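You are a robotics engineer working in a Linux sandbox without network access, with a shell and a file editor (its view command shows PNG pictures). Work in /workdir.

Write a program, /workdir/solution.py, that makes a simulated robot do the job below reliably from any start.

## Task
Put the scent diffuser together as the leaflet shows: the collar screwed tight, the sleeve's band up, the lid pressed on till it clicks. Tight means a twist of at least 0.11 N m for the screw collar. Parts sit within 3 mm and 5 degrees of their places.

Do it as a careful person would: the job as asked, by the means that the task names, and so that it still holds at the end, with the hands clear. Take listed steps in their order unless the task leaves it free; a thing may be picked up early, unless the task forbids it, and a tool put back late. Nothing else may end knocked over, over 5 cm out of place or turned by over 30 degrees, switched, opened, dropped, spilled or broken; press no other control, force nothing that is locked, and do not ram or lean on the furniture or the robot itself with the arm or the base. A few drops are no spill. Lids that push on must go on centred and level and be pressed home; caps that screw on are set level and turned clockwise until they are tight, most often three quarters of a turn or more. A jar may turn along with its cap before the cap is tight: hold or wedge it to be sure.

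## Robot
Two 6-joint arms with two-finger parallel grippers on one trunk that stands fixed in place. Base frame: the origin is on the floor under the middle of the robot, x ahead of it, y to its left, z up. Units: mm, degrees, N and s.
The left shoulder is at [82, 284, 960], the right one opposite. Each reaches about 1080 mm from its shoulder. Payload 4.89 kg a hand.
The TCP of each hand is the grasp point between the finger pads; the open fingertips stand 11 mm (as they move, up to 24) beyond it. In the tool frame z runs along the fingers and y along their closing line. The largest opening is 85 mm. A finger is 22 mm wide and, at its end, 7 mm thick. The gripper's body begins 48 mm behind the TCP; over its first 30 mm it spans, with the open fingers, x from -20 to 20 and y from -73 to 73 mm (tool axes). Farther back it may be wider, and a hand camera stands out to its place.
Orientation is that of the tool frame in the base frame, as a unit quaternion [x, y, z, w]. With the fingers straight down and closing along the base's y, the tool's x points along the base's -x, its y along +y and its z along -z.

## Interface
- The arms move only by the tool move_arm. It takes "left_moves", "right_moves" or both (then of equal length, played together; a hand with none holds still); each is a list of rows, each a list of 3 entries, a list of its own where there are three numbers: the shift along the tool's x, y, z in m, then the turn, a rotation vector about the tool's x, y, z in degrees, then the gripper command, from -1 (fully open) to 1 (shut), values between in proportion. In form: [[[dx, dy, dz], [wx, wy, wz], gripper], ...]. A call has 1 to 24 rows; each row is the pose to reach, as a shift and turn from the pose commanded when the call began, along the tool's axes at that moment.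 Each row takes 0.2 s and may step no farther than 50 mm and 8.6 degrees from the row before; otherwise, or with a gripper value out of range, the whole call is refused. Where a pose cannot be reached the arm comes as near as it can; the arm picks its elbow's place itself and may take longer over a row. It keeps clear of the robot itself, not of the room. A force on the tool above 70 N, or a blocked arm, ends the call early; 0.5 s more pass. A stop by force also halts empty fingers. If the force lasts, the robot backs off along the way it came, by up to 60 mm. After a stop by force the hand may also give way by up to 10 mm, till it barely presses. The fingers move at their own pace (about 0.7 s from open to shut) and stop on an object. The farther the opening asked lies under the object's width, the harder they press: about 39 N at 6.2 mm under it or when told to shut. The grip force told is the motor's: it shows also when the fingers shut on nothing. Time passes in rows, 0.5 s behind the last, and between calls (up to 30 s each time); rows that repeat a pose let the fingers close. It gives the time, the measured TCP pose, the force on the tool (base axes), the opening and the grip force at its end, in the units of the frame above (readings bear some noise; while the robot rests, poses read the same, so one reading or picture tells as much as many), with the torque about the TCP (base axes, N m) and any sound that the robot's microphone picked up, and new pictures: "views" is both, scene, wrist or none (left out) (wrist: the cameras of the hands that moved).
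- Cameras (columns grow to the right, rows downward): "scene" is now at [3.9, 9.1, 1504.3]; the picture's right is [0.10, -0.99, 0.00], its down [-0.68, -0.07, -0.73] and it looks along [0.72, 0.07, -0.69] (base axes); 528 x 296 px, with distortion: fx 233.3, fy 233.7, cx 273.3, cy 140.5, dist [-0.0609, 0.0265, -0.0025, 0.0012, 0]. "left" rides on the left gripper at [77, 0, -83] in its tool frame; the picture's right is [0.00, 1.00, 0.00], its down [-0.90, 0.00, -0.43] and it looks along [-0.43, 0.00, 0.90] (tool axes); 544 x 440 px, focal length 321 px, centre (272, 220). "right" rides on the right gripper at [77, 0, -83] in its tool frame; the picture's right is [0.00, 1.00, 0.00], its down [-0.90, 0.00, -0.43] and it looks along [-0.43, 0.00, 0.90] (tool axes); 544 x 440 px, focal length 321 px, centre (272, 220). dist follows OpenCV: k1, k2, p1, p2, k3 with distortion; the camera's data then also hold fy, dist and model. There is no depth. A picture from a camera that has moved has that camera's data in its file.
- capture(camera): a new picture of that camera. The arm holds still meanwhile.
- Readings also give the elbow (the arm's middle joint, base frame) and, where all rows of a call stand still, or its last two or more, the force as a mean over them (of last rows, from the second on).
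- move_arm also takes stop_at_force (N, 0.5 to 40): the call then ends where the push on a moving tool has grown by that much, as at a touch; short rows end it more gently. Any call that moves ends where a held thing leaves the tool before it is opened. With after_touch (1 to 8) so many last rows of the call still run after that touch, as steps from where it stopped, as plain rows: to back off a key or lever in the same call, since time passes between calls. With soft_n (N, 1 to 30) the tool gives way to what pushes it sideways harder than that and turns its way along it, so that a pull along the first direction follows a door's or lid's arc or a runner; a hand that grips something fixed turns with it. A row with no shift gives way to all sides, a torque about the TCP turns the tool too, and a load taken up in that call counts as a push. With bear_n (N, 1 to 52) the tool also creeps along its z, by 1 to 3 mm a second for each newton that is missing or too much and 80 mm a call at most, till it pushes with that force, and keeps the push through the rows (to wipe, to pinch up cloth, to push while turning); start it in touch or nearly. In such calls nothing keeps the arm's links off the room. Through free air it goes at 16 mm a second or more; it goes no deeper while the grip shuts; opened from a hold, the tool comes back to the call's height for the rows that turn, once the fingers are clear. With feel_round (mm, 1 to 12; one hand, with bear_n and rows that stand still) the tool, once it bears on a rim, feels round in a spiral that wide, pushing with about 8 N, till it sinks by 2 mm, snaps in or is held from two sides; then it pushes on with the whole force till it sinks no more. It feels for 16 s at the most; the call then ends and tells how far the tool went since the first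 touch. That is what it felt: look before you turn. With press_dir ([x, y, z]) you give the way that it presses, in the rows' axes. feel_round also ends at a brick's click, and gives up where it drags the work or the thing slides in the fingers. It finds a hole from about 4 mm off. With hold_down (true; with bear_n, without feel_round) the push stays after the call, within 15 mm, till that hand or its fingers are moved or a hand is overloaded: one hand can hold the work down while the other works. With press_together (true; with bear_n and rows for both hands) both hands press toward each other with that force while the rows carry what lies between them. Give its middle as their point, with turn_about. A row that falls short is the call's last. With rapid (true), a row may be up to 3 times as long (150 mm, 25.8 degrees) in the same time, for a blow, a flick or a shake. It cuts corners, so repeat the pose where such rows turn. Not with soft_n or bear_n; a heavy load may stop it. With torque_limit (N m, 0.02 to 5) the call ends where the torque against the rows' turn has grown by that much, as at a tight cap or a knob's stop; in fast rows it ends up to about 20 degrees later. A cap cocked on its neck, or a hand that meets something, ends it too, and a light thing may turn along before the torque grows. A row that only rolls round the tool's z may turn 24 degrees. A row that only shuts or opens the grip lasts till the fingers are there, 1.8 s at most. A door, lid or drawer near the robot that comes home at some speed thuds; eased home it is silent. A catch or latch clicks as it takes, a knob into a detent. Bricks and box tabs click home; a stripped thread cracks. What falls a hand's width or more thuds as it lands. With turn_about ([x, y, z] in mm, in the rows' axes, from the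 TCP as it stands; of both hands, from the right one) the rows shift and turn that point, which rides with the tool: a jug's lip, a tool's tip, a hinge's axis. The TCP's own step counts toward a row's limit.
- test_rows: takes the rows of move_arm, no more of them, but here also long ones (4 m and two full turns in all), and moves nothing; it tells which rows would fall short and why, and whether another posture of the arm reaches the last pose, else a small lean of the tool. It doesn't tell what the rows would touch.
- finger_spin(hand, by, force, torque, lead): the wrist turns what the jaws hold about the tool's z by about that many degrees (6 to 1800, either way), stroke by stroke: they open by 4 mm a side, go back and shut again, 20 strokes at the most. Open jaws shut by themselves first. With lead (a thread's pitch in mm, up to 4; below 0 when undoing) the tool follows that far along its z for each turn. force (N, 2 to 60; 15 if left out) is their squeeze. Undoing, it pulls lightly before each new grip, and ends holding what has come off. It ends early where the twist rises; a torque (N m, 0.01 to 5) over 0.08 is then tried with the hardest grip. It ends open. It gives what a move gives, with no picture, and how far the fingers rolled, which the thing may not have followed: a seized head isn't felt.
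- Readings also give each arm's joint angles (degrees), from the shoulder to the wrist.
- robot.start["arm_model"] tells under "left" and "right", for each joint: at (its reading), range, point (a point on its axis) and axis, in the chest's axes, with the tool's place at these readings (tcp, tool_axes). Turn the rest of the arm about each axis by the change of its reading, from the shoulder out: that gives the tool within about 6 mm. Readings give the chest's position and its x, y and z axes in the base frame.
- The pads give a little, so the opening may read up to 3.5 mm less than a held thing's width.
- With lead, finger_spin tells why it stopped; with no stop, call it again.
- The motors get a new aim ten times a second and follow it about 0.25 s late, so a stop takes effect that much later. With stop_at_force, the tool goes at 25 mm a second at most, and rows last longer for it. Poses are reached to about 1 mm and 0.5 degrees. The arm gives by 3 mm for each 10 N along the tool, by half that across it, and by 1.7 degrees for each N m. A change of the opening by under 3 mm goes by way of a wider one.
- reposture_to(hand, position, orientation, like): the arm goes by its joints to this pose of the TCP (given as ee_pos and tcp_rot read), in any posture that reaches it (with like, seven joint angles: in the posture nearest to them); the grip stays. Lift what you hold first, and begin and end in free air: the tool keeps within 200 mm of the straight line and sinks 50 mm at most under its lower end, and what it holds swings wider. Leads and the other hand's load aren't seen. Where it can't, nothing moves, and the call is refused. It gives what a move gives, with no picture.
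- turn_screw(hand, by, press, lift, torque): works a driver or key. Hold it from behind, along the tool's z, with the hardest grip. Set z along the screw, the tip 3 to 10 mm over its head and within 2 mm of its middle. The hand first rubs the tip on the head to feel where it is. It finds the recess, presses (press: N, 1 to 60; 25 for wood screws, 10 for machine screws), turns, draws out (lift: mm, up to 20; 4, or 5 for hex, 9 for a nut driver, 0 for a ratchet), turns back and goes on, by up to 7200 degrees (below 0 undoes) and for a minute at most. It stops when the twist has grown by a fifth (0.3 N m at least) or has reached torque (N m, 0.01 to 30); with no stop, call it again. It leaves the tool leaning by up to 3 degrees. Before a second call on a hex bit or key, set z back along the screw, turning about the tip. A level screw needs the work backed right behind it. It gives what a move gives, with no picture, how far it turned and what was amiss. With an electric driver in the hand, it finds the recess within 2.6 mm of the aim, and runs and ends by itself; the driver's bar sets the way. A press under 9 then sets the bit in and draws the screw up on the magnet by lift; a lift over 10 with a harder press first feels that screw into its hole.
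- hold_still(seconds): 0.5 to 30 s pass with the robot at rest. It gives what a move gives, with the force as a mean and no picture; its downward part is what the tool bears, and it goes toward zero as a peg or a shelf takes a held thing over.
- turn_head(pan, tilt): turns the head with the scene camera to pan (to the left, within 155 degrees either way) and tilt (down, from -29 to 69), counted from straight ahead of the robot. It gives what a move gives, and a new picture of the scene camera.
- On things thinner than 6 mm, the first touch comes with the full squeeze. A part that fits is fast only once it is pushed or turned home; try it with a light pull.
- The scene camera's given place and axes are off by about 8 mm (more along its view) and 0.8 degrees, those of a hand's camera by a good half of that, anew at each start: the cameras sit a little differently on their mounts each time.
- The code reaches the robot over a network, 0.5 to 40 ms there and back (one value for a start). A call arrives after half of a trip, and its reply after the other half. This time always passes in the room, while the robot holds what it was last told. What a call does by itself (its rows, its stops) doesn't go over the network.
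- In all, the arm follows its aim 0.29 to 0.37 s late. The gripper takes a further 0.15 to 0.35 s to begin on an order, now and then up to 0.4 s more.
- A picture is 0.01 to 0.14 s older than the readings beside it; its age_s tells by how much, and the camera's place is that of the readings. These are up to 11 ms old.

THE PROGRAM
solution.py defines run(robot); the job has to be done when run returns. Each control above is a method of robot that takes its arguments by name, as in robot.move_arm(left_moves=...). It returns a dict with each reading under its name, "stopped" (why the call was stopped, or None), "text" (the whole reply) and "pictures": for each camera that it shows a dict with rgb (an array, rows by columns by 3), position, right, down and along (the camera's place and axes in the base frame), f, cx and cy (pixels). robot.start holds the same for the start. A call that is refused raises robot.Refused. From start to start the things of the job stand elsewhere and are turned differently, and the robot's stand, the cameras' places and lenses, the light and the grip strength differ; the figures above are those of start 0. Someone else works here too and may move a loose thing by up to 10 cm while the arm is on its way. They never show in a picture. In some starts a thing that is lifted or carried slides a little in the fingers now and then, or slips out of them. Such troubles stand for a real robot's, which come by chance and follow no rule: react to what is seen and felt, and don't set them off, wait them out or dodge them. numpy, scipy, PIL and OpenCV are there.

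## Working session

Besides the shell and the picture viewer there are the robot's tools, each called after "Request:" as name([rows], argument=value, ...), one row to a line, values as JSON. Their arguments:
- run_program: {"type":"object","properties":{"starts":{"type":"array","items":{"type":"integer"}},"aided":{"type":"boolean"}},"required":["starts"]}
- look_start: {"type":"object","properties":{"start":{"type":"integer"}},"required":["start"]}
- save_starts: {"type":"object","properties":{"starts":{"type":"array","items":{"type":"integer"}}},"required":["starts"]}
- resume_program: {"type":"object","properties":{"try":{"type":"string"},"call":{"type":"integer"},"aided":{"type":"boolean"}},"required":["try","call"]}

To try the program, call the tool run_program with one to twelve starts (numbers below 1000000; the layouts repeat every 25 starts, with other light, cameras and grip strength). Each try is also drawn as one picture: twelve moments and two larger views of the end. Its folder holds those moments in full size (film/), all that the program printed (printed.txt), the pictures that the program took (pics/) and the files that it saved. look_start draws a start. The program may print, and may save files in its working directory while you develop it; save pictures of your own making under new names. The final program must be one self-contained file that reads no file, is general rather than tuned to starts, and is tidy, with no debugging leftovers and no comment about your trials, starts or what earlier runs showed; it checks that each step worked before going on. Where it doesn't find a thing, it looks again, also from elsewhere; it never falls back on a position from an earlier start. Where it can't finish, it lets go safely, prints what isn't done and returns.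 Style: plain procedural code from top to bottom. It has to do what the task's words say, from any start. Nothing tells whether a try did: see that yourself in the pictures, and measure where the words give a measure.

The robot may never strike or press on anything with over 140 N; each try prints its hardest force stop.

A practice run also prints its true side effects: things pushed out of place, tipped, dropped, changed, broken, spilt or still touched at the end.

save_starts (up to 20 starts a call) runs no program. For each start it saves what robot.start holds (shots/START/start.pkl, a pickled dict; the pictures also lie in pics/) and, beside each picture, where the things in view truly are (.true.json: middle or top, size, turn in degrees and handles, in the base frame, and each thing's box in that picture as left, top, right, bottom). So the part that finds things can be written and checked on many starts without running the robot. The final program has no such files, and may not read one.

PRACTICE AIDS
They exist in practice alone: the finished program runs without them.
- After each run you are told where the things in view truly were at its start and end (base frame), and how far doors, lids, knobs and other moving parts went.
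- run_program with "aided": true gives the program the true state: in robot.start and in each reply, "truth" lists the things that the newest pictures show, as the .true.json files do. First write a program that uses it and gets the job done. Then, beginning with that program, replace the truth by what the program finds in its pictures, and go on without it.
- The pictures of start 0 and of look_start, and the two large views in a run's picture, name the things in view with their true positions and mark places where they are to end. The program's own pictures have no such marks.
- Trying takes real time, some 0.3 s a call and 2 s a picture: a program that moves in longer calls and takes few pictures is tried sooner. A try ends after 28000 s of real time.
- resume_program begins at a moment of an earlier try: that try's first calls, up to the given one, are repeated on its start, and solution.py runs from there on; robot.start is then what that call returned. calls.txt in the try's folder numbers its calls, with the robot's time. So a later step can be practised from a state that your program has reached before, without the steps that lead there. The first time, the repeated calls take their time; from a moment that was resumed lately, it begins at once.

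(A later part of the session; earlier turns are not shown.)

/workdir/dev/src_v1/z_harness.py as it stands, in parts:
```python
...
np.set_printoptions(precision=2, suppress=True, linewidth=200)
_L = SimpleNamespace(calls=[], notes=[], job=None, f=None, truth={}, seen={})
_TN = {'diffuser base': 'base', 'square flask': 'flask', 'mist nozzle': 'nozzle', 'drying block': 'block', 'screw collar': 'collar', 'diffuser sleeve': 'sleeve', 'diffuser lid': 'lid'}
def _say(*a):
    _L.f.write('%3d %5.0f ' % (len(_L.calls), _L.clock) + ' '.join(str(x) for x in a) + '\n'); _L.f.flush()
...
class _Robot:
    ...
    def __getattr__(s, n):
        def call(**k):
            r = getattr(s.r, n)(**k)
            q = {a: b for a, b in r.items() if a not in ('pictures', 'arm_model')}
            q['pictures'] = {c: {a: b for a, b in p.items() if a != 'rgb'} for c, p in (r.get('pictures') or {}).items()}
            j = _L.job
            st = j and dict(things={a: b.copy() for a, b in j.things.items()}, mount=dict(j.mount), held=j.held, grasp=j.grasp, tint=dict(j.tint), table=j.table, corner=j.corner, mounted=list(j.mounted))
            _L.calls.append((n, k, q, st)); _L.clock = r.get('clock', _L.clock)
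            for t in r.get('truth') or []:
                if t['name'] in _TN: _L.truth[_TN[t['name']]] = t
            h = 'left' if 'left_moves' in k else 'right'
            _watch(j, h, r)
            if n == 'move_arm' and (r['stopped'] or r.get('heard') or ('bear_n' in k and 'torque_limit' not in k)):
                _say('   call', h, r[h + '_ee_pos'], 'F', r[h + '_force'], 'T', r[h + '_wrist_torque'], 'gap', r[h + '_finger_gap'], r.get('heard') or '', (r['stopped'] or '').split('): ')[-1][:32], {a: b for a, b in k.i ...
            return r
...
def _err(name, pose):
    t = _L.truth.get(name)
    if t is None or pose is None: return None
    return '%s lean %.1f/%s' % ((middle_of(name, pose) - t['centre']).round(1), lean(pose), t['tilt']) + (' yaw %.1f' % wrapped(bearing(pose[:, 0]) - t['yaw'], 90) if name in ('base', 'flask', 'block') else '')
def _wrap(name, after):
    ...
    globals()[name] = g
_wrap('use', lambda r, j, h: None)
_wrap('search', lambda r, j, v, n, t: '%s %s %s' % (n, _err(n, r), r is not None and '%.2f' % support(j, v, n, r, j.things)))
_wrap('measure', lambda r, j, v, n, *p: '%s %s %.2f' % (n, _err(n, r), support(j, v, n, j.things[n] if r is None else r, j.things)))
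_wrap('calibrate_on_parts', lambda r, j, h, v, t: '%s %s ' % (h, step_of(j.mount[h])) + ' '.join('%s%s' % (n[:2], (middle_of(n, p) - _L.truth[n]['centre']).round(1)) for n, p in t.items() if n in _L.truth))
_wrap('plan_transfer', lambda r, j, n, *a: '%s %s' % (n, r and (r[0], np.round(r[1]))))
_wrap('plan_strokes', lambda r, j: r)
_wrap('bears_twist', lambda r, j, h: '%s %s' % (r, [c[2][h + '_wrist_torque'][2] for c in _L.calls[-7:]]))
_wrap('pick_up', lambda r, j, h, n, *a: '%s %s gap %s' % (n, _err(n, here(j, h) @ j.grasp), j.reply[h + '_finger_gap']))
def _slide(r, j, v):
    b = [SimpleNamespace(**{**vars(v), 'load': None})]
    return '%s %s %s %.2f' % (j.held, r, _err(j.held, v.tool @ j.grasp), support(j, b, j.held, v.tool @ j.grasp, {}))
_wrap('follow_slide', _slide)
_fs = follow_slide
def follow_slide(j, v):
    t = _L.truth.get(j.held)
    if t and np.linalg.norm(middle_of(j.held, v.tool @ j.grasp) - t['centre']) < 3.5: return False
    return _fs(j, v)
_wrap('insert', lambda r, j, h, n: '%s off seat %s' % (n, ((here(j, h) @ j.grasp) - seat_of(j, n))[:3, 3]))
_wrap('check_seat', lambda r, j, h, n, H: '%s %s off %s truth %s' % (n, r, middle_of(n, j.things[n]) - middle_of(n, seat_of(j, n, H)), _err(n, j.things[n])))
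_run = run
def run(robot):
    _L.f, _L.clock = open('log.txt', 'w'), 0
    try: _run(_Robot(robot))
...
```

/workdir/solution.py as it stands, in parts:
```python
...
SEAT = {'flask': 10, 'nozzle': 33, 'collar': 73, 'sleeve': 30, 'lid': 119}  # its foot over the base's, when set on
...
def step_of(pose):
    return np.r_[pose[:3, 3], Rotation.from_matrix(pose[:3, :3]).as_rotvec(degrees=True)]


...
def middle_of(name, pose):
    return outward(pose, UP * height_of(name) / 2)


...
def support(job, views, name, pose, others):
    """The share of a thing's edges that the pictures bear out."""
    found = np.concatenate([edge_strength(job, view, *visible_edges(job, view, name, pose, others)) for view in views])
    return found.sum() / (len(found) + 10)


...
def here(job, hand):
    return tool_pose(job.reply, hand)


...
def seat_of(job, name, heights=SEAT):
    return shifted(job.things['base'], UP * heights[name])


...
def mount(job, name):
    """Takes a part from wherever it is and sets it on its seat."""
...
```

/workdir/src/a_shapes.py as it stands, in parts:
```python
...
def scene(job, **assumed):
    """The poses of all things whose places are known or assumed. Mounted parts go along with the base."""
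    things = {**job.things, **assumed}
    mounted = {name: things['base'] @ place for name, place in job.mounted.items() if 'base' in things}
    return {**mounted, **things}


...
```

```bash
cd /workdir && cat src/d_move.py src/e_look.py
```

```text
# ---------------------------------------------------------------- reach and clearance

DOWN = np.diag([-1.0, 1.0, -1.0])
CAMERA_PLACE, CAMERA_SLANT = np.array([77, 0, -83]), 25.5
UNKNOWN_HEIGHT = 125  # what is not bare table is taken to stand up to this high


def hand_axes(heading, tilt):
    """Fingers down and closing level, then tilted toward the heading; the camera is on the side behind."""
    return turn('yz', -tilt, heading) @ DOWN


def arm_strain(hand, poses):
    """For tool poses: how far the arm is stretched and how far its last joint is rolled."""
    x, z = poses[..., :3, 0], poses[..., :3, 2]
    wrist = poses[..., :3, 3] - 242 * z - [60, 420 * SIDE[hand], 960]
    radius = np.hypot(wrist[..., 0], wrist[..., 1])
    pan = np.arctan2(wrist[..., 1], wrist[..., 0]) + SIDE[hand] * np.arcsin(np.minimum(134 / radius, 1))
    ahead = np.stack([np.cos(pan), np.sin(pan), 0 * pan], -1)
    link = unit(np.cross(z, np.cross(UP, ahead)))
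    forearm_end = wrist - 100 * link
    stretch = np.hypot((forearm_end * ahead).sum(-1), forearm_end[..., 2])
    return stretch, np.degrees(np.arctan2((x * np.cross(z, link)).sum(-1), -(x * link).sum(-1)))


def reachable(hand, poses):
    stretch, roll = arm_strain(hand, poses)
    return (stretch > 200) & (stretch < 808) & (abs(roll) < 168)


def hand_balls(gap):
    """The hand as balls in the tool frame: x, y, z, radius. The first twelve are the fingers' pads."""
    half, tip = gap / 2, fingertip(gap)
    pads = [(8, half + 4, tip - 4, 4), (8, half + 5, tip - 15, 5), (7, half + 7, tip - 28, 7)]
    links = [(6, half + 12, tip - 42, 11), (6, half / 2 + 30, -50, 13), (0, 54, -70, 20), (0, 22, -70, 20)]
    paired = [(x * a, y * b, z, r) for x, y, z, r in pads + links for a in (1, -1) for b in (1, -1)]
    return np.array(paired + [(0, 0, -112, 40), (0, 0, -165, 42), (0, 0, -242, 60), (52, 0, -105, 22),
                              (80, 10, -93, 24), (80, -10, -93, 24)], float)


def load_points(job):
    """The outline of what is held, in the tool frame."""
    return outward(job.grasp, outline(job.held, UP)[::3, :3]) if job.held else None


def load_balls(job, hand):
    """The hand as it is now, with what it holds and some room for that to slide."""
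    balls = hand_balls(job.reply[hand + '_finger_gap'])
    return np.vstack([balls, np.insert(load_points(job), 3, 10, axis=1)]) if job.held else balls


def clearances(job, poses, balls, things):
    """For each tool pose: the room left to the things, the height over the table and the dip into unknown ground."""
    points = np.einsum('...ij,kj->...ki', poses[..., :3, :3], balls[:, :3]) + poses[..., None, :3, 3]
    over_table = points[..., 2] - balls[:, 3] - job.table
    room = np.full(over_table.shape, np.inf)
    for name, pose in things.items():
        room = np.minimum(room, distance_to(name, pose, points) - balls[:, 3])
    dip = np.maximum(UNKNOWN_HEIGHT - over_table, 0) * (room_at(job, points) < balls[:, 3] + 4)
    return room.min(-1), over_table.min(-1), dip.max(-1)


def effort(job, hand, poses, gap, things, touched=(), back=70):
    """How awkward it is to bring the hand to each pose along its fingers; infinite where it cannot be done."""
    approach = np.stack([shifted(poses, -poses[:, :3, 2] * distance) for distance in np.linspace(0, back, 4)], 1)
    balls = hand_balls(gap)
    pad_room, pad_height, pad_dip = clearances(job, approach, balls[:12], without(things, *touched))
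    room, height, dip = clearances(job, approach, balls[12:], things)
    room = np.minimum(np.minimum(pad_room + 3, room), height).min(1)
    stretch, roll = arm_strain(hand, poses)
    tilt = np.degrees(np.arccos(np.clip(-poses[:, 2, 2], -1, 1)))
    wrist_y = poses[:, 1, 3] - 242 * poses[:, 1, 2]
    cost = (tilt + abs(roll) / 10 + 2.5 * np.maximum(22 - room, 0) + np.maximum(dip, pad_dip).max(1) / 2
            + np.maximum(stretch - 780, 0) / 3 + np.maximum(abs(wrist_y) - 280, 0))
    return np.where(reachable(hand, approach).all(1) & (room > 5) & (pad_height[:, 0] > 0), cost, np.inf)


def between(hand, start, end, shares):
    """Poses on the straight way from start to end, turning the way that the wrist's range allows."""
    first, last = (Rotation.from_matrix(pose[:3, :3] @ DOWN).as_euler('ZYX', degrees=True) for pose in (start, end))
    short = wrapped(last - first)
    for change in (short, short - [360 * np.sign(short[0]), 0, 0]):
        probe = line_of_poses(start, end, first, change, np.linspace(0, 1, 20))
        if abs(np.diff(arm_strain(hand, probe)[1])).max() < 180:
            break
    return line_of_poses(start, end, first, change, shares), np.linalg.norm(change)


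def line_of_poses(start, end, angles, change, shares):
    poses = start + np.multiply.outer(shares, end - start)
    poses[:, :3, :3] = Rotation.from_euler('ZYX', angles + np.outer(shares, change), degrees=True).as_matrix() @ DOWN
    return poses


def climb(hand, pose, level, pull):
    """Two corners that lead up from a pose: straight up as far as the arm reaches, then drawn toward the shoulder."""
    column = shifted([pose] * 12, np.outer(np.linspace(0, max(level - pose[2, 3], 0), 12), UP))
    inward_way = unit(np.r_[[60, 286 * SIDE[hand]] - pose[:2, 3], 0])
    return [column[np.flatnonzero(np.r_[True, reachable(hand, column[1:])])[-1]], shifted(column[-1], pull * inward_way)]


def route(job, hand, start, end):
    """The corners of the lowest way from start to end that clears everything."""
    balls, things = load_balls(job, hand), scene(job)
    for pull, rise in product((0, 40, 100), np.r_[-1000, 0:240:8]):
        level = max(start[2, 3], end[2, 3]) + rise
        corners = climb(hand, start, level, pull) + climb(hand, end, level, pull)[::-1]
        poses = np.vstack([between(hand, corners[k], corners[k + 1], np.linspace(0, 1, count))[0]
                           for k, count in enumerate((8, 40, 8))])
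        room, height, dip = clearances(job, poses, balls, things)
        if min(room.min(), height.min()) > 12 and dip.max() < 65 and reachable(hand, poses[9:]).all():
            return corners + [end]
    raise Setback('there is no free way for the hand')


# ---------------------------------------------------------------- moving

def play(job, hand, poses, gap=None, **options):
    """One call of move_arm through these poses. It keeps track of the commanded pose and of the grip."""
    job.gap[hand] = job.gap[hand] if gap is None else gap
    steps = [step_of(np.linalg.inv(job.aim[hand]) @ pose) for pose in poses]
    rows = [[(step[:3] / 1000).tolist(), step[3:].tolist(), 1 - 2 * job.gap[hand] / 85] for step in steps]
    reply = job.reply = job.robot.move_arm(**{hand + '_moves': rows}, **options)
    job.sounds += str(reply.get('heard', ''))
    miss = step_of(np.linalg.inv(poses[-1]) @ tool_pose(reply, hand))
    astray = reply['stopped'] or 'bear_n' in options or np.linalg.norm(miss) > 2.5
    job.aim[hand] = poses[-1] @ nudge(miss if astray else miss / 2)
    if job.held and (reply[hand + '_finger_gap'] < 6 or 'left the tool' in str(reply['stopped'])):
        name, job.held, job.focus = job.held, None, here(job, hand)[:3, 3]
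        raise Setback(f'the {name} is no longer between the fingers')
    return reply


def here(job, hand):
    return tool_pose(job.reply, hand)


def glide(job, hand, end, gap=None, pace=42, **options):
    """A straight move through free air that starts and ends softly."""
    start = job.aim[hand]
    _, angle = between(hand, start, end, [1])
    rows = max(np.linalg.norm((end - start)[:3, 3]) / pace, angle / 8)
    calls = int(rows // 19) + 1
    count = int(np.ceil(rows / calls)) + (3 if rows > 0.3 else 0) + 1
    speeds = np.minimum(np.minimum(np.arange(1, count + 1), np.arange(count, 0, -1)), 3)
    for call in range(calls):
        poses, _ = between(hand, start, end, (call + np.cumsum(speeds) / speeds.sum()) / calls)
        if play(job, hand, poses, gap, **options)['stopped']:
            raise Setback('the arm was stopped on its way: ' + job.reply['stopped'])


def travel(job, hand, end, gap=85):
    """Takes the hand to a pose, over whatever stands between. An empty hand opens to the gap on the way."""
    for corner in route(job, hand, here(job, hand), end):
        if np.linalg.norm(step_of(np.linalg.inv(here(job, hand)) @ corner)) > 2:
            glide(job, hand, corner, 0 if job.held else gap, pace=20 if job.held else 42)


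def align(job, hand, pose):
    """Corrects the hand's place till it is within a fraction of a millimetre, seen from above."""
    for _ in range(4):
        if np.linalg.norm((here(job, hand) - pose)[:2, 3]) > 0.4 or abs((here(job, hand) - pose)[:3, :3]).max() > 0.008:
            glide(job, hand, pose)


def feel_to(job, hand, end, pace, force=4):
    """A slow straight move that ends at a touch. Tells whether there was one."""
    start = job.aim[hand]
    count = int(np.linalg.norm((end - start)[:3, 3]) / pace) + 1
    poses, _ = between(hand, start, end, np.arange(1, count + 1) / count)
    return any(play(job, hand, poses[first:first + 24], stop_at_force=force)['stopped']
               for first in range(0, count, 24))


def set_fingers(job, hand, gap):
    play(job, hand, [job.aim[hand]] * 2, gap)
    return job.reply[hand + '_finger_gap']


def downward(job, hand):
    """The way down in the tool's axes."""
    return (-job.aim[hand][2, :3]).tolist()


def snapshot(job, hand):
    view = make_view(play(job, hand, [job.aim[hand]], views='wrist'), hand)
    view.load = load_points(job)
    return view


def park(job, hand):
    travel(job, hand, pose_of([430, 430 * SIDE[hand], job.table + 380], DOWN))


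def use(job, hand):
    """Clears the other arm away so that this one can work."""
    if job.active != hand:
        park(job, OTHER[hand])
    job.active = hand


# ---------------------------------------------------------------- looking

SEARCH_ORDER = ['base', 'block', 'sleeve', 'flask', 'collar', 'lid', 'nozzle']
OVERVIEW = [(-70, 0, 480), (-35, 22, 500), (-10, -12, 480), (15, 22, 500), (50, 0, 480)]  # heading, tilt, distance


def aimed_at(point, heading, tilt, distance):
    """The tool pose from which the hand's camera looks at a point."""
    axes = hand_axes(heading, tilt)
    return pose_of(point - distance * hand_axes(heading, tilt + CAMERA_SLANT)[:, 2] - axes @ CAMERA_PLACE, axes)


def survey(job, hand, spot):
    """Pictures of the table around a spot, from several sides."""
    use(job, hand)
    views = []
    for heading, tilt, distance in OVERVIEW:
        pose = aimed_at([*spot[:2], job.table], heading * SIDE[hand], tilt, distance)
        pose[:2, 3] = np.clip(pose[:2, 3], [380, -320], [900, 320])
        while not reachable(hand, pose) and pose[0, 3] > 380:
            pose = shifted(pose, [-15, 0, 0])
        if reachable(hand, pose):
            travel(job, hand, pose)
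            views.append(snapshot(job, hand))
    return views


def close_views(job, hand, point, sweep, count):
    """Pictures of a point from nearby, from headings that are spread over the sweep where the arm allows."""
    use(job, hand)
    middle = bearing(point - [60, 286 * SIDE[hand], 0])
    choices = np.array(list(product(middle + np.arange(-120, 121, 10), (0, 10, 20, 30, 40), (190, 220, 260, 310))))
    poses = np.array([aimed_at(point, *choice) for choice in choices])
    cost = effort(job, hand, poses, 85, scene(job), back=0) + choices[:, 2] / 5
    room, height, _ = clearances(job, poses, load_balls(job, hand), scene(job))
    cost[(room < 20) | (height < 110) | (poses[:, 2, 3] < point[2] + 50)] = np.inf
    if np.isinf(cost).all():
        raise Setback('the camera cannot get near enough')
    direction = np.sign(wrapped(middle - bearing(-here(job, hand)[:, 0]))) or 1
    views = []
    for heading in middle + direction * np.linspace(-sweep / 2, sweep / 2, count):
        travel(job, hand, poses[np.argmin(cost + abs(choices[:, 0] - heading))])
        views.append(snapshot(job, hand))
    return views


def measure(job, views, name, play):
    """A thing's pose as these views show it near its known place, or None if it is not there."""
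    pose = fit_nearby(job, views, name, job.things[name], play)
    return pose if support(job, views, name, pose) > SURE else None


def gone(job, views, name):
    """Tells whether these views look onto a thing's known place and show that it is no longer there."""
    pose = job.things[name]
    in_sight = sum(len(visible_edges(job, view, name, pose)[0]) for view in views) > 70
    return in_sight and support(job, views, name, fit_nearby(job, views, name, pose, 3)) < 0.42


def take_stock(job, views):
    """Forgets the things that have left their places and searches the views for all that are missing."""
    for name in [name for name in job.things if gone(job, views, name)]:
        del job.things[name]
    for name in SEARCH_ORDER:
        if name not in [*job.things, *job.mounted, job.held]:
            pose = search(job, views, name)
            if pose is not None:
                job.things[name] = pose


def seek(job, name):
    """Finds a thing and the base, looking again from further places as long as one of them does not show."""
    first = job.active
    second = first if job.held else OTHER[first]
    left, right = (job.spot + [60, 210 * side, 0] for side in (1, -1))
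    for hand, spot in [(first, job.focus), (second, job.focus), (second, job.spot), (second, left), (second, right),
                       (first, right), (first, left), (first, job.spot - [170, 0, 0])]:
        take_stock(job, survey(job, hand, spot))
        if name in job.things and 'base' in job.things:
            return
    raise Setback(f'the {name if "base" in job.things else "base"} was not found')


def get_bearings(job):
    """Surveys the table with both hands, finds the things and calibrates both cameras."""
    head = job.robot.start['pictures']['scene']
    views = {}
    for hand in SIDE:
        job.spot = head['position'] + np.multiply(head['along'], (job.table - head['position'][2]) / head['along'][2])
        job.corner = job.spot[:2] - CELL * CELLS / 2
        views[hand] = survey(job, hand, job.spot + job.setbacks * np.array([25, 25 * SIDE[hand], 0]))
        calibrate(job, hand, views[hand])
        job.tint[hand] = table_tint(views[hand])
        job.table = table_height(job, views[hand])
    job.things, job.focus = {}, job.spot
    take_stock(job, views['left'] + views['right'])
    map_table(job, views['left'] + views['right'])
    if 'base' not in job.things:
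        seek(job, 'base')
    for hand in ('right', 'left'):
        nearest = min(job.things, key=lambda name: np.linalg.norm(job.things[name][:2, 3] - [60, 420 * SIDE[hand]]))
        point = (2 * middle_of('base', job.things['base']) + middle_of(nearest, job.things[nearest])) / 3
        calibrate_on_parts(job, hand, views[hand] + close_views(job, hand, point, 180, 4))
        job.level[hand] = job.things['base'][2, 3]


def inspect(job, hand):
    """Measures the base from nearby with this hand's camera and gives the pictures."""
    for _ in range(3):
        if 'base' not in job.things:
            seek(job, 'base')
        base = job.things['base']
        base[2, 3] = job.level[hand]
        top = max(HOME.get(name, 0) + height_of(name) for name in ['base', *job.mounted])
        views = close_views(job, hand, outward(base, UP * (top / 2 + 10)), 80, 2)
        pose = measure(job, views, 'base', 7.5)
        if pose is not None:
            job.things['base'], job.measured_by = pose, hand
            return views
        job.focus = job.things.pop('base')[:3, 3]
    raise Setback('the base cannot be measured')
```

```bash
cd /workdir && cat src/f_job.py
```

```text
# ---------------------------------------------------------------- planning how to hold a part

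RISE = 24  # how high over what is mounted a part is brought in


def grasp_at(job, name, pose, heading, tilt):
    """The tool pose that holds a part with the fingers as low on it as its seat allows."""
    axes = hand_axes(heading, tilt)
    along = -axes[:, 2] @ pose[:3, 2]
    height = FINGER_FLOOR[name] + 8 * abs(along) + 11 * np.sqrt(max(1 - along ** 2, 0))
    point = outward(pose, UP * (height if along > -0.1 else min(height, height_of(name) - height)))
    point[2] = max(point[2], job.table + 2.5 + 8 * abs(axes[2, 2]) + 11 * abs(axes[2, 0]))
    return pose_of(point - axes[:, 2] * (fingertip(WIDTH[name]) - 8), axes)


def grasp_headings(name, pose):
    if 8 < lean(pose) < 172:
        return bearing(pose[:, 2]) + np.array([0, 180])
    return bearing(pose[:, 0]) + np.arange(0, 360, 90 if name == 'flask' else 15)


def equivalents(name, poses):
    """All the poses of a part that are as good as these, because they differ by a turn about its axis."""
    turns = [pose_of(rotation=turn('z', angle)) for angle in range(0, 360, 90 if name == 'flask' else 15)]
    return np.array([pose @ one for pose in poses for one in turns])


def entry_height(job, name):
    """How far over its seat a part just clears what is already mounted."""
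    return max(HOME.get(other, 0) + height_of(other) for other in ['base', *job.mounted]) - SEAT[name]


def placing_effort(job, hand, name, places, rise, start):
    """How awkward it is to go from the start to each of the tool poses in which a part is set down."""
    cost = np.full(len(places), np.inf)
    fit = (places[:, 2, 2] < -0.15) & (abs(places[:, 2, 1]) < 0.3) & reachable(hand, shifted(places, UP * rise))
    swing = abs(arm_strain(hand, places[fit])[1] - arm_strain(hand, start)[1])
    if fit.any():
        cost[fit] = effort(job, hand, places[fit], WIDTH[name] + 14, without(scene(job), name), ['base', *job.mounted])
        cost[fit] += swing / 15 + 100 * abs(places[fit, 2, 1])
    return cost


def plan_transfer(job, name, pose, goals, rise):
    """The best hand and grasp that take a part from a pose to one of the goals, or None."""
    best = None
    angles = list(product(grasp_headings(name, pose), range(-70, 46, 5)))
    picks = np.array([grasp_at(job, name, pose, *pair) for pair in angles])
    goals = equivalents(name, goals)
    lift = max(goals[0, 2, 3] - pose[2, 3], 0) + rise
    for hand in SIDE:
        costs = effort(job, hand, picks, WIDTH[name] + 20, scene(job, **{name: pose}), [name]) + 6 * (hand != job.active)
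        costs[~reachable(hand, shifted(picks, UP * lift))] = np.inf
        for k in np.argsort(costs)[:np.isfinite(costs).sum()]:
            if best and costs[k] > best.cost:
                break
            places = goals @ np.linalg.inv(pose) @ picks[k]
            cost = costs[k] + placing_effort(job, hand, name, places, rise, picks[k]).min()
            if cost < (best.cost if best else np.inf):
                best = SimpleNamespace(cost=cost, hand=hand, heading=angles[k][0], tilt=angles[k][1])
    return best


def plan_mounting(job, name, pose):
    return plan_transfer(job, name, pose, [seat_of(job, name)], entry_height(job, name) + RISE)


def roomy_spots(job, name):
    """Spots of the table, well apart from each other, where a part can be set down. The roomiest come first."""
    points = np.insert(grid_points(job)[::3, ::3].reshape(-1, 2), 2, job.table + 10, axis=1)
    room = np.min([room_at(job, points)] + [distance_to(other, pose, points)
                                            for other, pose in scene(job).items() if other != name], 0)
    merit = np.minimum(room, 110) - np.hypot(points[:, 0] - 620, points[:, 1]) / 10
    merit[room < height_of(name) / 2 + 25] = -np.inf
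    spots = []
    while len(spots) < 6 and np.isfinite(merit).any():
        spots.append(points[merit.argmax()] - UP * 10)
        merit[np.linalg.norm(points - spots[-1], axis=1) < 50] = -np.inf
    return spots


def rests_at(name, spot):
    """The poses in which a part can be left at a spot of the table."""
    tilts = [96] if name == 'nozzle' else [0, 90]
    return [shifted(resting(name, tilt, heading), spot) for tilt in tilts for heading in range(0, 360, 30)]


def plan_stopover(job, name):
    """For a part that no grasp takes to its seat: where to set it down so that one will, and how to get it there."""
    options = []
    for spot in roomy_spots(job, name):
        for rest in rests_at(name, spot):
            first = plan_transfer(job, name, job.things[name], [rest], RISE)
            second = first and plan_mounting(job, name, rest)
            if first:
                options.append((first.cost + (second.cost if second else 1000), first, rest))
        if any(cost < 250 for cost, _, _ in options):
            break
    if not options:
        raise Setback(f'no hand can take hold of the {name}')
    return min(options, key=lambda option: option[0])[1:]


# ---------------------------------------------------------------- picking and placing

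HOVER = 70  # how far back along its fingers the hand stops for a last look


def centred(grasp):
    """A part's pose in the tool frame once the fingers have squared it up between them."""
    y, z = np.array([0.0, 1.0, 0.0]), unit(grasp[:3, 2] * [1, 0, 1])
    return pose_of(grasp[:3, 3] * [1, 0, 1], np.c_[np.cross(y, z), y, z])


def confirm(job, views, name):
    """Measures a part anew before it is taken, and checks that the tall things have kept their places."""
    pose = measure(job, views, name, 6)
    if pose is None or gone(job, views[-1:], name):
        job.ruled_out.append((name, job.things[name]))
        raise Setback(f'the {name} is not where it was')
    job.things[name] = pose
    for other in job.things:
        if other != name and height_of(other) > 60 and gone(job, views, other):
            raise Setback(f'the {other} is not where it was')
    if name in ('collar', 'sleeve'):
        swapped = fit_nearby(job, views, name, flipped(name, pose), 1.5)
        if support(job, views, name, swapped) > support(job, views, name, pose) + 0.02:
            job.ruled_out.append((name, pose))
            raise Setback(f'the {name} lies the other way round')


def pick_up(job, name, plan):
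    """Takes hold of a part after a close look at it."""
    hand, heading, tilt = plan.hand, plan.heading, plan.tilt
    job.focus = middle_of(name, job.things[name])
    views = close_views(job, hand, job.focus, 90, 2)
    confirm(job, views, name)
    grasp = grasp_at(job, name, job.things[name], heading, tilt)
    travel(job, hand, shifted(grasp, -HOVER * grasp[:3, 2]), WIDTH[name] + 20)
    confirm(job, views + [snapshot(job, hand)], name)
    pose = job.things[name]
    if name == 'flask' or 8 < lean(pose) < 172:
        heading = min(grasp_headings(name, pose), key=lambda other: abs(wrapped(other - heading)))
    grasp = grasp_at(job, name, pose, heading, tilt)
    if feel_to(job, hand, shifted(grasp, -6 * grasp[:3, 2]), 4.5) or feel_to(job, hand, grasp, 2):
        if np.linalg.norm((here(job, hand) - grasp)[:3, 3]) > 3:
            raise Setback(f'the hand met something on its way to the {name}')
    align(job, hand, grasp)
    if abs(set_fingers(job, hand, 0) - WIDTH[name]) > 3:
        raise Setback(f'the fingers did not close on the {name} as they should')
    job.held, job.grasp = name, centred(np.linalg.inv(here(job, hand)) @ job.things.pop(name))
    job.ruled_out, job.sounds = [], ''


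def follow_slide(job, view):
    """Measures how the part now sits in the fingers. Tells whether it has slid."""
    name, axes, old = job.held, view.tool[:3, :3], view.tool @ job.grasp
    wide, near, across = np.arange(-20, 20.1, 1), np.arange(-2, 2.1, 0.5), [-0.8, 0, 0.8]
    kept = best_nudge(job, [view], name, old, [near[2:-2], across, near[2:-2], [0], [0], [0]], axes)
    new = best_nudge(job, [view], name, old, [wide, across, wide + 5, [0], [0], [0]], axes)
    new = best_nudge(job, [view], name, new, [near, across, near, [0], [0], [0]], axes)
    slid = support(job, [view], name, new) > support(job, [view], name, kept) + 0.07
    if slid:
        job.grasp = centred(np.linalg.inv(view.tool) @ refine(job, [view], name, new, [3, 0.5, 3, 0, 0, 0], axes))
        view.load = load_points(job)
    return slid


def carry(job, hand, goals, rise):
    """Brings the held part to a little above the handiest of the goals and gives that one."""
    places = equivalents(job.held, goals) @ np.linalg.inv(job.grasp)
    costs = placing_effort(job, hand, job.held, places, rise, here(job, hand))
    if np.isinf(costs).all():
        raise Setback(f'the {job.held} cannot be brought to its place')
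    travel(job, hand, shifted(places[costs.argmin()], UP * rise))
    return places[costs.argmin()] @ job.grasp


def target_of(job, name):
    """Where a part is to be set. The nozzle and the collar follow the flask's neck."""
    seat = seat_of(job, name)
    if name in ('nozzle', 'collar'):
        seat[:2, 3] = outward(scene(job)['flask'], UP * height_of('flask'))[:2]
    return seat


def lower(job, hand, name, goal):
    """One go at lowering the held part into its seat from above it. Tells whether it got there."""
    place = goal @ np.linalg.inv(job.grasp)
    mouth = shifted(place, UP * (MOUTH[name] + 4))
    align(job, hand, shifted(place, UP * (here(job, hand) - place)[2, 3]))
    touched = feel_to(job, hand, mouth, 3.5)
    if follow_slide(job, snapshot(job, hand)):
        return False
    if not touched:
        align(job, hand, mouth)
        if MOUTH[name] < 25 or not feel_to(job, hand, shifted(place, UP * 8), 2.5):
            feel_to(job, hand, shifted(place, UP * -6), 1.3)
    for options in ({}, {'feel_round': 3}):
        if (here(job, hand) - place)[2, 3] > 2:
            play(job, hand, [job.aim[hand]] * 6, bear_n=7, press_dir=downward(job, hand), **options)
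            if (here(job, hand) - place)[2, 3] < 3.5:
                break
    return abs((here(job, hand) - place)[2, 3]) < 3.5


def insert(job, hand, name):
    """Carries the held part to its seat and sets it in, beginning again from above where that fails."""
    failures, inspected = 0, False
    for _ in range(8):
        goal = carry(job, hand, [target_of(job, name)], entry_height(job, name) + RISE)
        view = snapshot(job, hand)
        if follow_slide(job, view):
            continue
        base = measure(job, [view], 'base', 3)
        if not inspected and (base is None or np.linalg.norm((base - job.things['base'])[:2, 3]) > 1.5):
            inspected = bool(inspect(job, hand))
            continue
        if lower(job, hand, name, goal):
            return
        failures, inspected = failures + 1, False
        if failures == 3:
            break
    raise Setback(f'the {name} does not go in')


def let_go(job, hand):
    """Opens the fingers and draws the hand back along them."""
    if job.held:
        job.things[job.held] = here(job, hand) @ job.grasp
    job.held = None
    set_fingers(job, hand, min(job.reply[hand + '_finger_gap'] + 14, 85))
    glide(job, hand, shifted(job.aim[hand], -HOVER * job.aim[hand][:3, 2]), pace=20)


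def set_down(job, hand, goals):
    """Leaves the held part at rest in one of these poses."""
    goal = carry(job, hand, goals, RISE + (MOUTH['nozzle'] if job.held == 'nozzle' else 0))
    follow_slide(job, snapshot(job, hand))
    place = goal @ np.linalg.inv(job.grasp)
    align(job, hand, shifted(place, UP * (here(job, hand) - place)[2, 3]))
    if not feel_to(job, hand, shifted(place, UP * 6), 3):
        feel_to(job, hand, shifted(place, UP * -12), 1.3, force=3)
    let_go(job, hand)


def sits(job, name, pose, heights=SEAT):
    """Tells whether a part in this pose is centred and level on the base, and at least as deep as the heights say."""
    miss = middle_of(name, pose) - middle_of(name, seat_of(job, name, heights))
    return np.hypot(*miss[:2]) < 3 and HOME[name] - heights[name] - 3 < miss[2] < 3 and lean(pose) < 5


def check_seat(job, hand, name, heights=SEAT):
    """Looks whether a part sits as it should and notes it as mounted if so."""
    views = inspect(job, hand)
    near = np.arange(-3, 3.1, 1)
    pose = best_nudge(job, views, name, seat_of(job, name), [near, near, np.arange(-8, 9, 1), [0], [0], [0]])
    pose = refine(job, views, name, pose, [2, 2, 2, 1, 1, 2])
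    if support(job, views, name, pose) < SURE - 0.06 or not sits(job, name, pose, heights):
        raise Setback(f'the {name} does not sit as it should')
    job.things.pop(name, None)
    job.mounted[name] = np.linalg.inv(job.things['base']) @ pose


def mount(job, name):
    """Takes a part from wherever it is and sets it on its seat."""
    if name not in job.things or 'base' not in job.things:
        seek(job, name)
    if sits(job, name, job.things[name]):
        return check_seat(job, job.active, name)
    for _ in range(4):
        plan = plan_mounting(job, name, job.things[name])
        if plan:
            break
        plan, rest = plan_stopover(job, name)
        pick_up(job, name, plan)
        set_down(job, plan.hand, [rest])
    else:
        raise Setback(f'no hand can bring the {name} to its place')
    if job.measured_by != plan.hand:
        inspect(job, plan.hand)
    pick_up(job, name, plan)
    insert(job, plan.hand, name)
    let_go(job, plan.hand)
    check_seat(job, plan.hand, name)


# ---------------------------------------------------------------- screwing and pressing

TIGHT = 0.11  # N m


def plan_strokes(job, collar):
    """The hand, tilt, first heading and sweep that turn the collar best."""
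    headings = np.arange(360, -360, -10)
    best = None
    for hand, tilt in product(SIDE, range(0, 41, 4)):
        poses = np.array([grasp_at(job, 'collar', collar, heading, tilt) for heading in headings])
        free = np.isfinite(effort(job, hand, poses, 42, scene(job), job.mounted, back=45))
        for first in np.flatnonzero(free[:36]):
            sweep = 10 * (np.argmin(np.r_[free[first:first + 19], False]) - 1)
            roll = abs(arm_strain(hand, poses[first + sweep // 20])[1])
            cost = 2 * tilt - sweep / 4 + roll / 20 + 5 * (hand != job.active)
            if sweep >= 40 and (best is None or cost < best[0]):
                best = cost, hand, tilt, headings[first], sweep
    if best is None:
        raise Setback('no hand can turn the collar')
    return best[1:]


def turn_collar(job, hand, collar, sweep, rate, torque):
    """Turns the hand clockwise about the collar, pressing down so that the base stays put."""
    poses = [spun('collar', collar, -angle) @ np.linalg.inv(collar) @ job.aim[hand]
             for angle in np.linspace(0, sweep, int(np.ceil(sweep / rate)) + 1)[1:]]
    return play(job, hand, poses, bear_n=8, press_dir=downward(job, hand), torque_limit=torque)


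def bears_twist(job, hand, collar):
    """Turns the collar on by small steps. Tells whether it resists with well over the twist that counts as tight."""
    twists = []
    for _ in range(12):
        twists.append(turn_collar(job, hand, collar, 2, 1, 0.4)[hand + '_wrist_torque'][2])
        if len(twists) > 4 and np.mean(twists[-4:]) > TIGHT + 0.08:
            return True
    return np.mean(twists[-6:]) > TIGHT + 0.035


def tighten(job):
    """Screws the collar down stroke by stroke till it is tight."""
    if job.measured_by is None:
        check_seat(job, job.active, 'collar')
    hand, tilt, heading, sweep = plan_strokes(job, scene(job)['collar'])
    if job.measured_by != hand:
        check_seat(job, hand, 'collar')
    collar = pose_of(scene(job)['collar'][:3, 3])
    grasp = grasp_at(job, 'collar', collar, heading, tilt)
    travel(job, hand, shifted(grasp, -45 * grasp[:3, 2]), 42)
    if feel_to(job, hand, grasp, 4):
        raise Setback('the hand met something on its way to the collar')
    snug = False
    for _ in range(1800 // sweep):
        align(job, hand, grasp)
        if abs(set_fingers(job, hand, 0) - WIDTH['collar']) > 3:
            raise Setback('the fingers did not close on the collar as they should')
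        if snug and bears_twist(job, hand, collar):
            break
        snug = not snug and turn_collar(job, hand, collar, sweep, 8, TIGHT)['stopped']
        lowest = grasp_at(job, 'collar', seat_of(job, 'collar', HOME), heading, tilt)[2, 3]
        grasp[2, 3] = max(here(job, hand)[2, 3], lowest)
        set_fingers(job, hand, 42)
        glide(job, hand, grasp)
    else:
        raise Setback('the collar does not get tight')
    let_go(job, hand)
    check_seat(job, hand, 'collar', HOME)


def press_lid(job):
    """Presses on the lid's knob with the shut fingertips till the lid clicks."""
    hand = job.active
    if job.measured_by != hand:
        check_seat(job, hand, 'lid')
    knob = outward(scene(job)['lid'], UP * height_of('lid'))
    choices = [(hand_axes(heading, tilt), [11 * np.sign(tilt), 0, fingertip(0)])
               for heading, tilt in product(range(-180, 180, 15), range(0, 46, 5))]
    poses = np.array([pose_of(knob - axes @ tip, axes) for axes, tip in choices])
    costs = effort(job, hand, poses, 0, scene(job), ['lid'], back=30)
    costs[~reachable(hand, shifted(poses, UP * 20))] = np.inf
    above = shifted(poses[costs.argmin()], UP * 20)
    travel(job, hand, above, 0)
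    set_fingers(job, hand, 0)
    align(job, hand, above)
    if not feel_to(job, hand, shifted(above, UP * -27), 1.5):
        raise Setback('the fingers did not meet the lid')
    for force in (24, 32, 42):
        play(job, hand, [job.aim[hand]] * 8, bear_n=force, press_dir=downward(job, hand))
        if 'snap' in job.sounds:
            break
    glide(job, hand, above, pace=15)
    if 'snap' not in job.sounds:
        raise Setback('the lid has not clicked')
    check_seat(job, hand, 'lid', HOME)


# ---------------------------------------------------------------- the job

def free_hand(job):
    """Gets the working hand empty and clear. What it holds is first set down."""
    hand, name = job.active, job.held
    if name:
        rests = [rest for spot in roomy_spots(job, name) for rest in rests_at(name, spot)]
        if name == 'nozzle' and 'block' in job.things:
            rests.append(shifted(job.things['block'], UP * NOZZLE_IN_BLOCK))
        if succeeds(job, set_down, hand, rests):
            return
    if job.held:
        feel_to(job, hand, shifted(job.aim[hand], UP * (job.table - here(job, hand)[2, 3])), 3)
    let_go(job, hand)


def succeeds(job, step, *arguments):
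    try:
        step(job, *arguments)
    except (Setback, job.robot.Refused) as setback:
        print('Setback:', setback)
        return False
    return True


def persevere(job, step, *parts):
    """Tries a step till it works. After a setback the hand is freed and the part and the base are looked at anew."""
    for job.setbacks in range(8):
        if succeeds(job, step, *parts):
            return True
        succeeds(job, free_hand)
        job.measured_by = None
        for name in parts:
            job.things.pop(name, None)
    return False


def run(robot):
    aim = {hand: tool_pose(robot.start, hand) for hand in SIDE}
    job = SimpleNamespace(
        robot=robot, reply=robot.start, aim=aim, gap={hand: 85 for hand in SIDE}, active=None, sounds='', setbacks=0,
        mount={hand: np.eye(4) for hand in SIDE}, mount_weight={}, tint={}, level={}, measured_by=None,
        table=np.mean([pose[2, 3] for pose in aim.values()]) - 300, room=np.zeros((CELLS, CELLS)),
        things={}, mounted={}, ruled_out=[], held=None, grasp=None)
    steps = [('find the parts', get_bearings), ('set the flask in', mount, 'flask'),
             ('set the nozzle in', mount, 'nozzle'), ('set the collar on', mount, 'collar'),
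             ('screw the collar tight', tighten), ('set the sleeve on', mount, 'sleeve'),
             ('set the lid on', mount, 'lid'), ('press the lid home', press_lid)]
    while steps and persevere(job, *steps[0][1:]):
        steps.pop(0)
    succeeds(job, park, job.active)
    print('Not done: ' + ', '.join(step[0] for step in steps) if steps else 'The diffuser is put together.')
```

```bash
cd /workdir && python3 - <<'E'
import re
s=open('src/z_harness.py').read()
s=s.replace("corner=j.corner, mounted=list(j.mounted))","corner=getattr(j,'corner',None), mounted={a: b.copy() for a, b in j.mounted.items()}, level=dict(j.level), active=j.active)")
i=s.index("_wrap('use'"); k=s.index("_run = run")
s=s[:i]+'''_wrap('use', lambda r, j, h: None)
_wrap('table_height', lambda r, j, v: r)
_wrap('search', lambda r, j, v, n: '%s %s %s' % (n, _err(n, r), r is not None and '%.2f' % support(j, v, n, r)))
_wrap('measure', lambda r, j, v, n, *p: '%s %s %.2f' % (n, _err(n, r), support(j, v, n, j.things[n] if r is None else r)))
_wrap('gone', lambda r, j, v, n: '%s %s %s' % (n, _err(n, j.things[n]), len(v)) if r else None)
_wrap('calibrate_on_parts', lambda r, j, h, v: '%s %s ' % (h, step_of(j.mount[h])) + ' '.join('%s%s' % (n[:2], (middle_of(n, p) - _L.truth[n]['centre']).round(1)) for n, p in j.things.items() if n in _L.truth))
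_wrap('plan_mounting', lambda r, j, n, *a: None if _L.quiet else '%s %s' % (n, r and (r.hand, round(r.cost), round(r.heading), r.tilt)))
_ps = plan_stopover
def plan_stopover(j, n):
    _L.quiet = True; t0 = _tm.process_time()
    try: r = _ps(j, n)
    finally: _L.quiet = False
    _say('plan_stopover', n, r[0], r[1][:3, 3], r[1][:3, 2], '(%.0fs)' % (_tm.process_time() - t0))
    return r
_wrap('plan_strokes', lambda r, j, c: r)
_wrap('bears_twist', lambda r, j, h, c: '%s %s' % (r, [c[2][h + '_wrist_torque'][2] for c in _L.calls[-7:]]))
_wrap('pick_up', lambda r, j, n, p: '%s %s gap %s' % (n, _err(n, here(j, p.hand) @ j.grasp), j.reply[p.hand + '_finger_gap']))
_wrap('follow_slide', lambda r, j, v: '%s %s %s %.2f' % (j.held, r, _err(j.held, v.tool @ j.grasp), support(j, [v], j.held, v.tool @ j.grasp)))
_wrap('insert', lambda r, j, h, n: '%s off seat %s' % (n, ((here(j, h) @ j.grasp) - seat_of(j, n))[:3, 3]))
_wrap('set_down', lambda r, j, h, g: 'done')
_wrap('check_seat', lambda r, j, h, n, H=SEAT: '%s off %s truth %s' % (n, middle_of(n, scene(j)[n]) - middle_of(n, seat_of(j, n, H)), _err(n, scene(j)[n])))
'''+s[k:]
s=s.replace("truth={}, seen={})","truth={}, seen={}, quiet=False)")
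open('src/z_harness.py','w').write(s)
E
cat dev/common.py dev/e5.py dev/e6.py dev/d8.py dev/ev.sh dev/build.sh; sh dev/build.sh; python3 -c "import solution"; python3 -m pyflakes solution.py 2>&1 | head
```

```text
import sys,pickle,glob,time;sys.path.insert(0,'/workdir/dev')
for f in sorted(glob.glob('/workdir/src/[a-y]_*.py')): exec(compile(open(f).read(),f,'exec'))
from mont import mont
from PIL import Image
np.set_printoptions(precision=2,suppress=True,linewidth=170)
TN={'diffuser base':'base','square flask':'flask','mist nozzle':'nozzle','drying block':'block','screw collar':'collar','diffuser sleeve':'sleeve','diffuser lid':'lid'}
def truth_of(r,T=None):
    T={} if T is None else T
    for t in r.get('truth',[]):
        if t['name'] in TN: T[TN[t['name']]]=pose_of([*t['centre'][:2],t['foot_top_z'][0]],turn('z',t['yaw']))
    return T
def survey(S):
    st,vs=pickle.load(open(f'/workdir/runs/011_start{S}/views.pkl','rb'));T=truth_of(st);V=[]
    for h,r,c in vs: truth_of(c,T);V.append(make_view({**r,'pictures':c['pictures']},h))
    job=SimpleNamespace(mount={h:np.eye(4) for h in SIDE},mount_weight={})
    return job,V,T
def vec(P): return np.r_[P[:3,3],Rotation.from_matrix(P[:3,:3]).as_rotvec(degrees=True)]
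def overlay(job,view,things,name=None,Z=4,half=50,mask=False):
    im=(255*(view.rgb/255)**.65).astype(np.uint8)
    if mask: im=(im*(.6+.4*clear_of_fingers(job,view)[...,None])).astype(np.uint8)
    im=Image.fromarray(im)
    if name: o=(project(job,view,middle_of(name,things[name]))-half).astype(int);im=im.crop((*o,*(o+2*half)))
    else: o=np.zeros(2)
    im=np.array(im.resize((int(im.width*Z),int(im.height*Z)),Image.BICUBIC))
    for n in ([name] if name else things):
        P,N=visible_edges(job,view,n,things[n],things)
        for u in project(job,view,P):
            q=((u-o+.5)*Z-.5).round().astype(int)
            if 0<=q[0]<im.shape[1]-1 and 0<=q[1]<im.shape[0]-1: im[q[1]:q[1]+1+(Z>2),q[0]:q[0]+1+(Z>2)]=(0,255,0)
    return im[::-1,::-1].copy()
CAM=pose_of([77,0,-83],turn('yz',25.45,0).T@np.array([[0,-1,0],[1,0,0],[0,0,1.]]))
def fileview(f,gap=85):
    import json
    c=json.load(open(f[:-4]+'.json'));c['rgb']=np.array(Image.open(f).convert('RGB'));h='left' if 'left' in f else 'right'
    T=pose_of(c['position'],np.array([c['right'],c['down'],c['along']]).T)@np.linalg.inv(CAM)
    return make_view({'pictures':{h:c},h+'_ee_pos':T[:3,3],h+'_tcp_rot':Rotation.from_matrix(T[:3,:3]).as_quat(),h+'_finger_gap':gap},h)
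import json,os
def load_run(run):
    run=glob.glob(f'/workdir/runs/{run}*')[0];calls,room=pickle.load(open(run+'/calls.pkl','rb'));idx={}
    for f in glob.glob(run+'/pics/*.json'):
        if 'true' not in f: idx.setdefault(tuple(json.load(open(f))['position']),[]).append(f[:-5]+'.png')
    views={};used={}
    for i,(n,k,r,st) in enumerate(calls,1):
        for h,p in r['pictures'].items():
            if h in SIDE:
                key=tuple(np.round(p['position'],1).tolist());fs=sorted(idx[key],key=lambda f:int(os.path.basename(f).split('_')[0]));u=used[key]=used.get(key,-1)+1
                views[i]=(fs[min(u,len(fs)-1)],h)
    def view(i):
        f,h=views[i];r=calls[i-1][2];return make_view({**r,'pictures':{h:{**r['pictures'][h],'rgb':np.array(Image.open(f).convert('RGB'))}}},h)
    def job(i): return SimpleNamespace(**calls[i-1][3],room=room,reply=calls[i-1][2])
    return SimpleNamespace(calls=calls,views=views,view=view,job=job,dir=run)
def tr_of(r,name):
    for t in r.get('truth') or []:
        if TN.get(t['name'])==name: return t
def held_log(R):
    for i,(n,k,r,st) in enumerate(R.calls,1):
        if st and st['held'] and n=='move_arm':
            h='left' if 'left_moves' in k else 'right';t=tr_of(r,st['held']);T=tool_pose(r,h)
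            yield i,h,st['held'],r,t,(inward(T,t['centre'])-middle_of(st['held'],st['grasp']) if t else None)
exec(open('dev/common.py').read())
import collections
D=[]
for run in sorted(glob.glob('runs/01[3-9]_start*')+glob.glob('runs/0[2-9]*_start*')):
    R=load_run(run[5:]); ref=None
    for i,(n,k,r,st) in enumerate(R.calls,1):
        if not st or not st['held']: ref=None; continue
        h='left' if 'left_moves' in k else 'right';t=tr_of(r,st['held'])
        if t is None: continue
        c=inward(tool_pose(r,h),t['centre'])
        if ref is None: ref=(st['grasp'],c)
        if i in R.views and R.views[i][1]==h:
            d=c-ref[1]; d[1]=0; slid=np.linalg.norm(d)>2.8
            g=shifted(ref[0],d*slid)
            j=R.job(i); j.room=None; j.reply=None
            D.append((run[5:],i,st['held'],j,R.views[i],r,g,slid))
pickle.dump(D,open('dev/inhand.pkl','wb')); print(collections.Counter(d[2] for d in D), sum(d[-1] for d in D))
exec(open('dev/common.py').read())
D=pickle.load(open('dev/inhand.pkl','rb'))
def vw(fh,r):
    f,h=fh;return make_view({**r,'pictures':{h:{**r['pictures'][h],'rgb':np.array(Image.open(f).convert('RGB'))}}},h)
res={}
for run,i,name,job,fh,r,g,slid in D:
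    v=vw(fh,r);axes=v.tool[:3,:3];old=v.tool@g
    wide,near=np.arange(-18,18.1,1),np.arange(-2,2.1,.5)
    new=best_nudge(job,[v],name,old,{},[wide,[0],wide,[0],[0],[0]],axes)
    new=best_nudge(job,[v],name,new,{},[near,near[2:-2],near,[0],[0],[0]],axes)
    new=refine(job,[v],name,new,{},[3,.5,3,0,0,0],axes)
    d=(new-old)[:3,3]@axes
    res.setdefault(name,[]).append((run[4:],i,d,support(job,[v],name,old,{}),support(job,[v],name,new,{})))
for name,L in res.items():
    E=np.array([l[2] for l in L]);print(name,len(L),'median',np.median(E,0),'p90',np.percentile(abs(E),90,axis=0),'sup',np.percentile([l[3] for l in L],[0,10,50]))
    for l in L:
        if np.linalg.norm(l[2])>3.5: print('   ',l[0],l[1],l[2].round(1),'%.2f %.2f'%l[3:])
exec(open('dev/common.py').read())
import json
# offline check of the planner on the truth of all layouts
for S in range(25):
    T={}
    for f in glob.glob(f'shots/{S}/pics/*.true.json'):
        t=json.load(open(f));truth_of({'truth':t if isinstance(t,list) else t['things']},T)
    if 'base' not in T: print(S,'no base');continue
    job=SimpleNamespace(things=T,mounted=[],table=740,corner=np.zeros(2),room=np.full((CELLS,CELLS),99.),active='left',held=None)
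    out=[];t0=time.time()
    for n in ORDER:
        if n in T:
            p=plan_transfer(job,n,T[n],goals_for(n,seat_of(job,n)),entry_height(job,n)+14)
            out.append('%s %s'%(n[:2],p and '%s%4d%4d'%(p[0][0],wrapped(p[1][0]),p[1][1])))
            if p: job.active=p[0]
        else: out.append(n[:2]+' ?        ')
        T[n]=seat_of(job,n);job.mounted.append(n)
        if n=='collar': out.append(str([x if isinstance(x,str) else int(x) for x in plan_strokes(job)]))
    print(S,' | '.join(out),round(time.time()-t0))
#!/bin/sh
for d in runs/$1*; do echo "== $d"; grep -E "${2:-!!|PRINT|Traceback|Error|bears_twist|snap|thud|left the}" $d/log.txt | cut -c1-${3:-190}; done
cd /workdir; if [ "$1" = final ]; then cat src/[a-y]_*.py > solution.py; else cat src/[a-z]_*.py > solution.py; fi; python3 -m pyflakes solution.py 2>/dev/null; python3 -c "import ast;ast.parse(open('solution.py').read())"; wc -l solution.py
1431 solution.py
python3.13: No module named pyflakes
```

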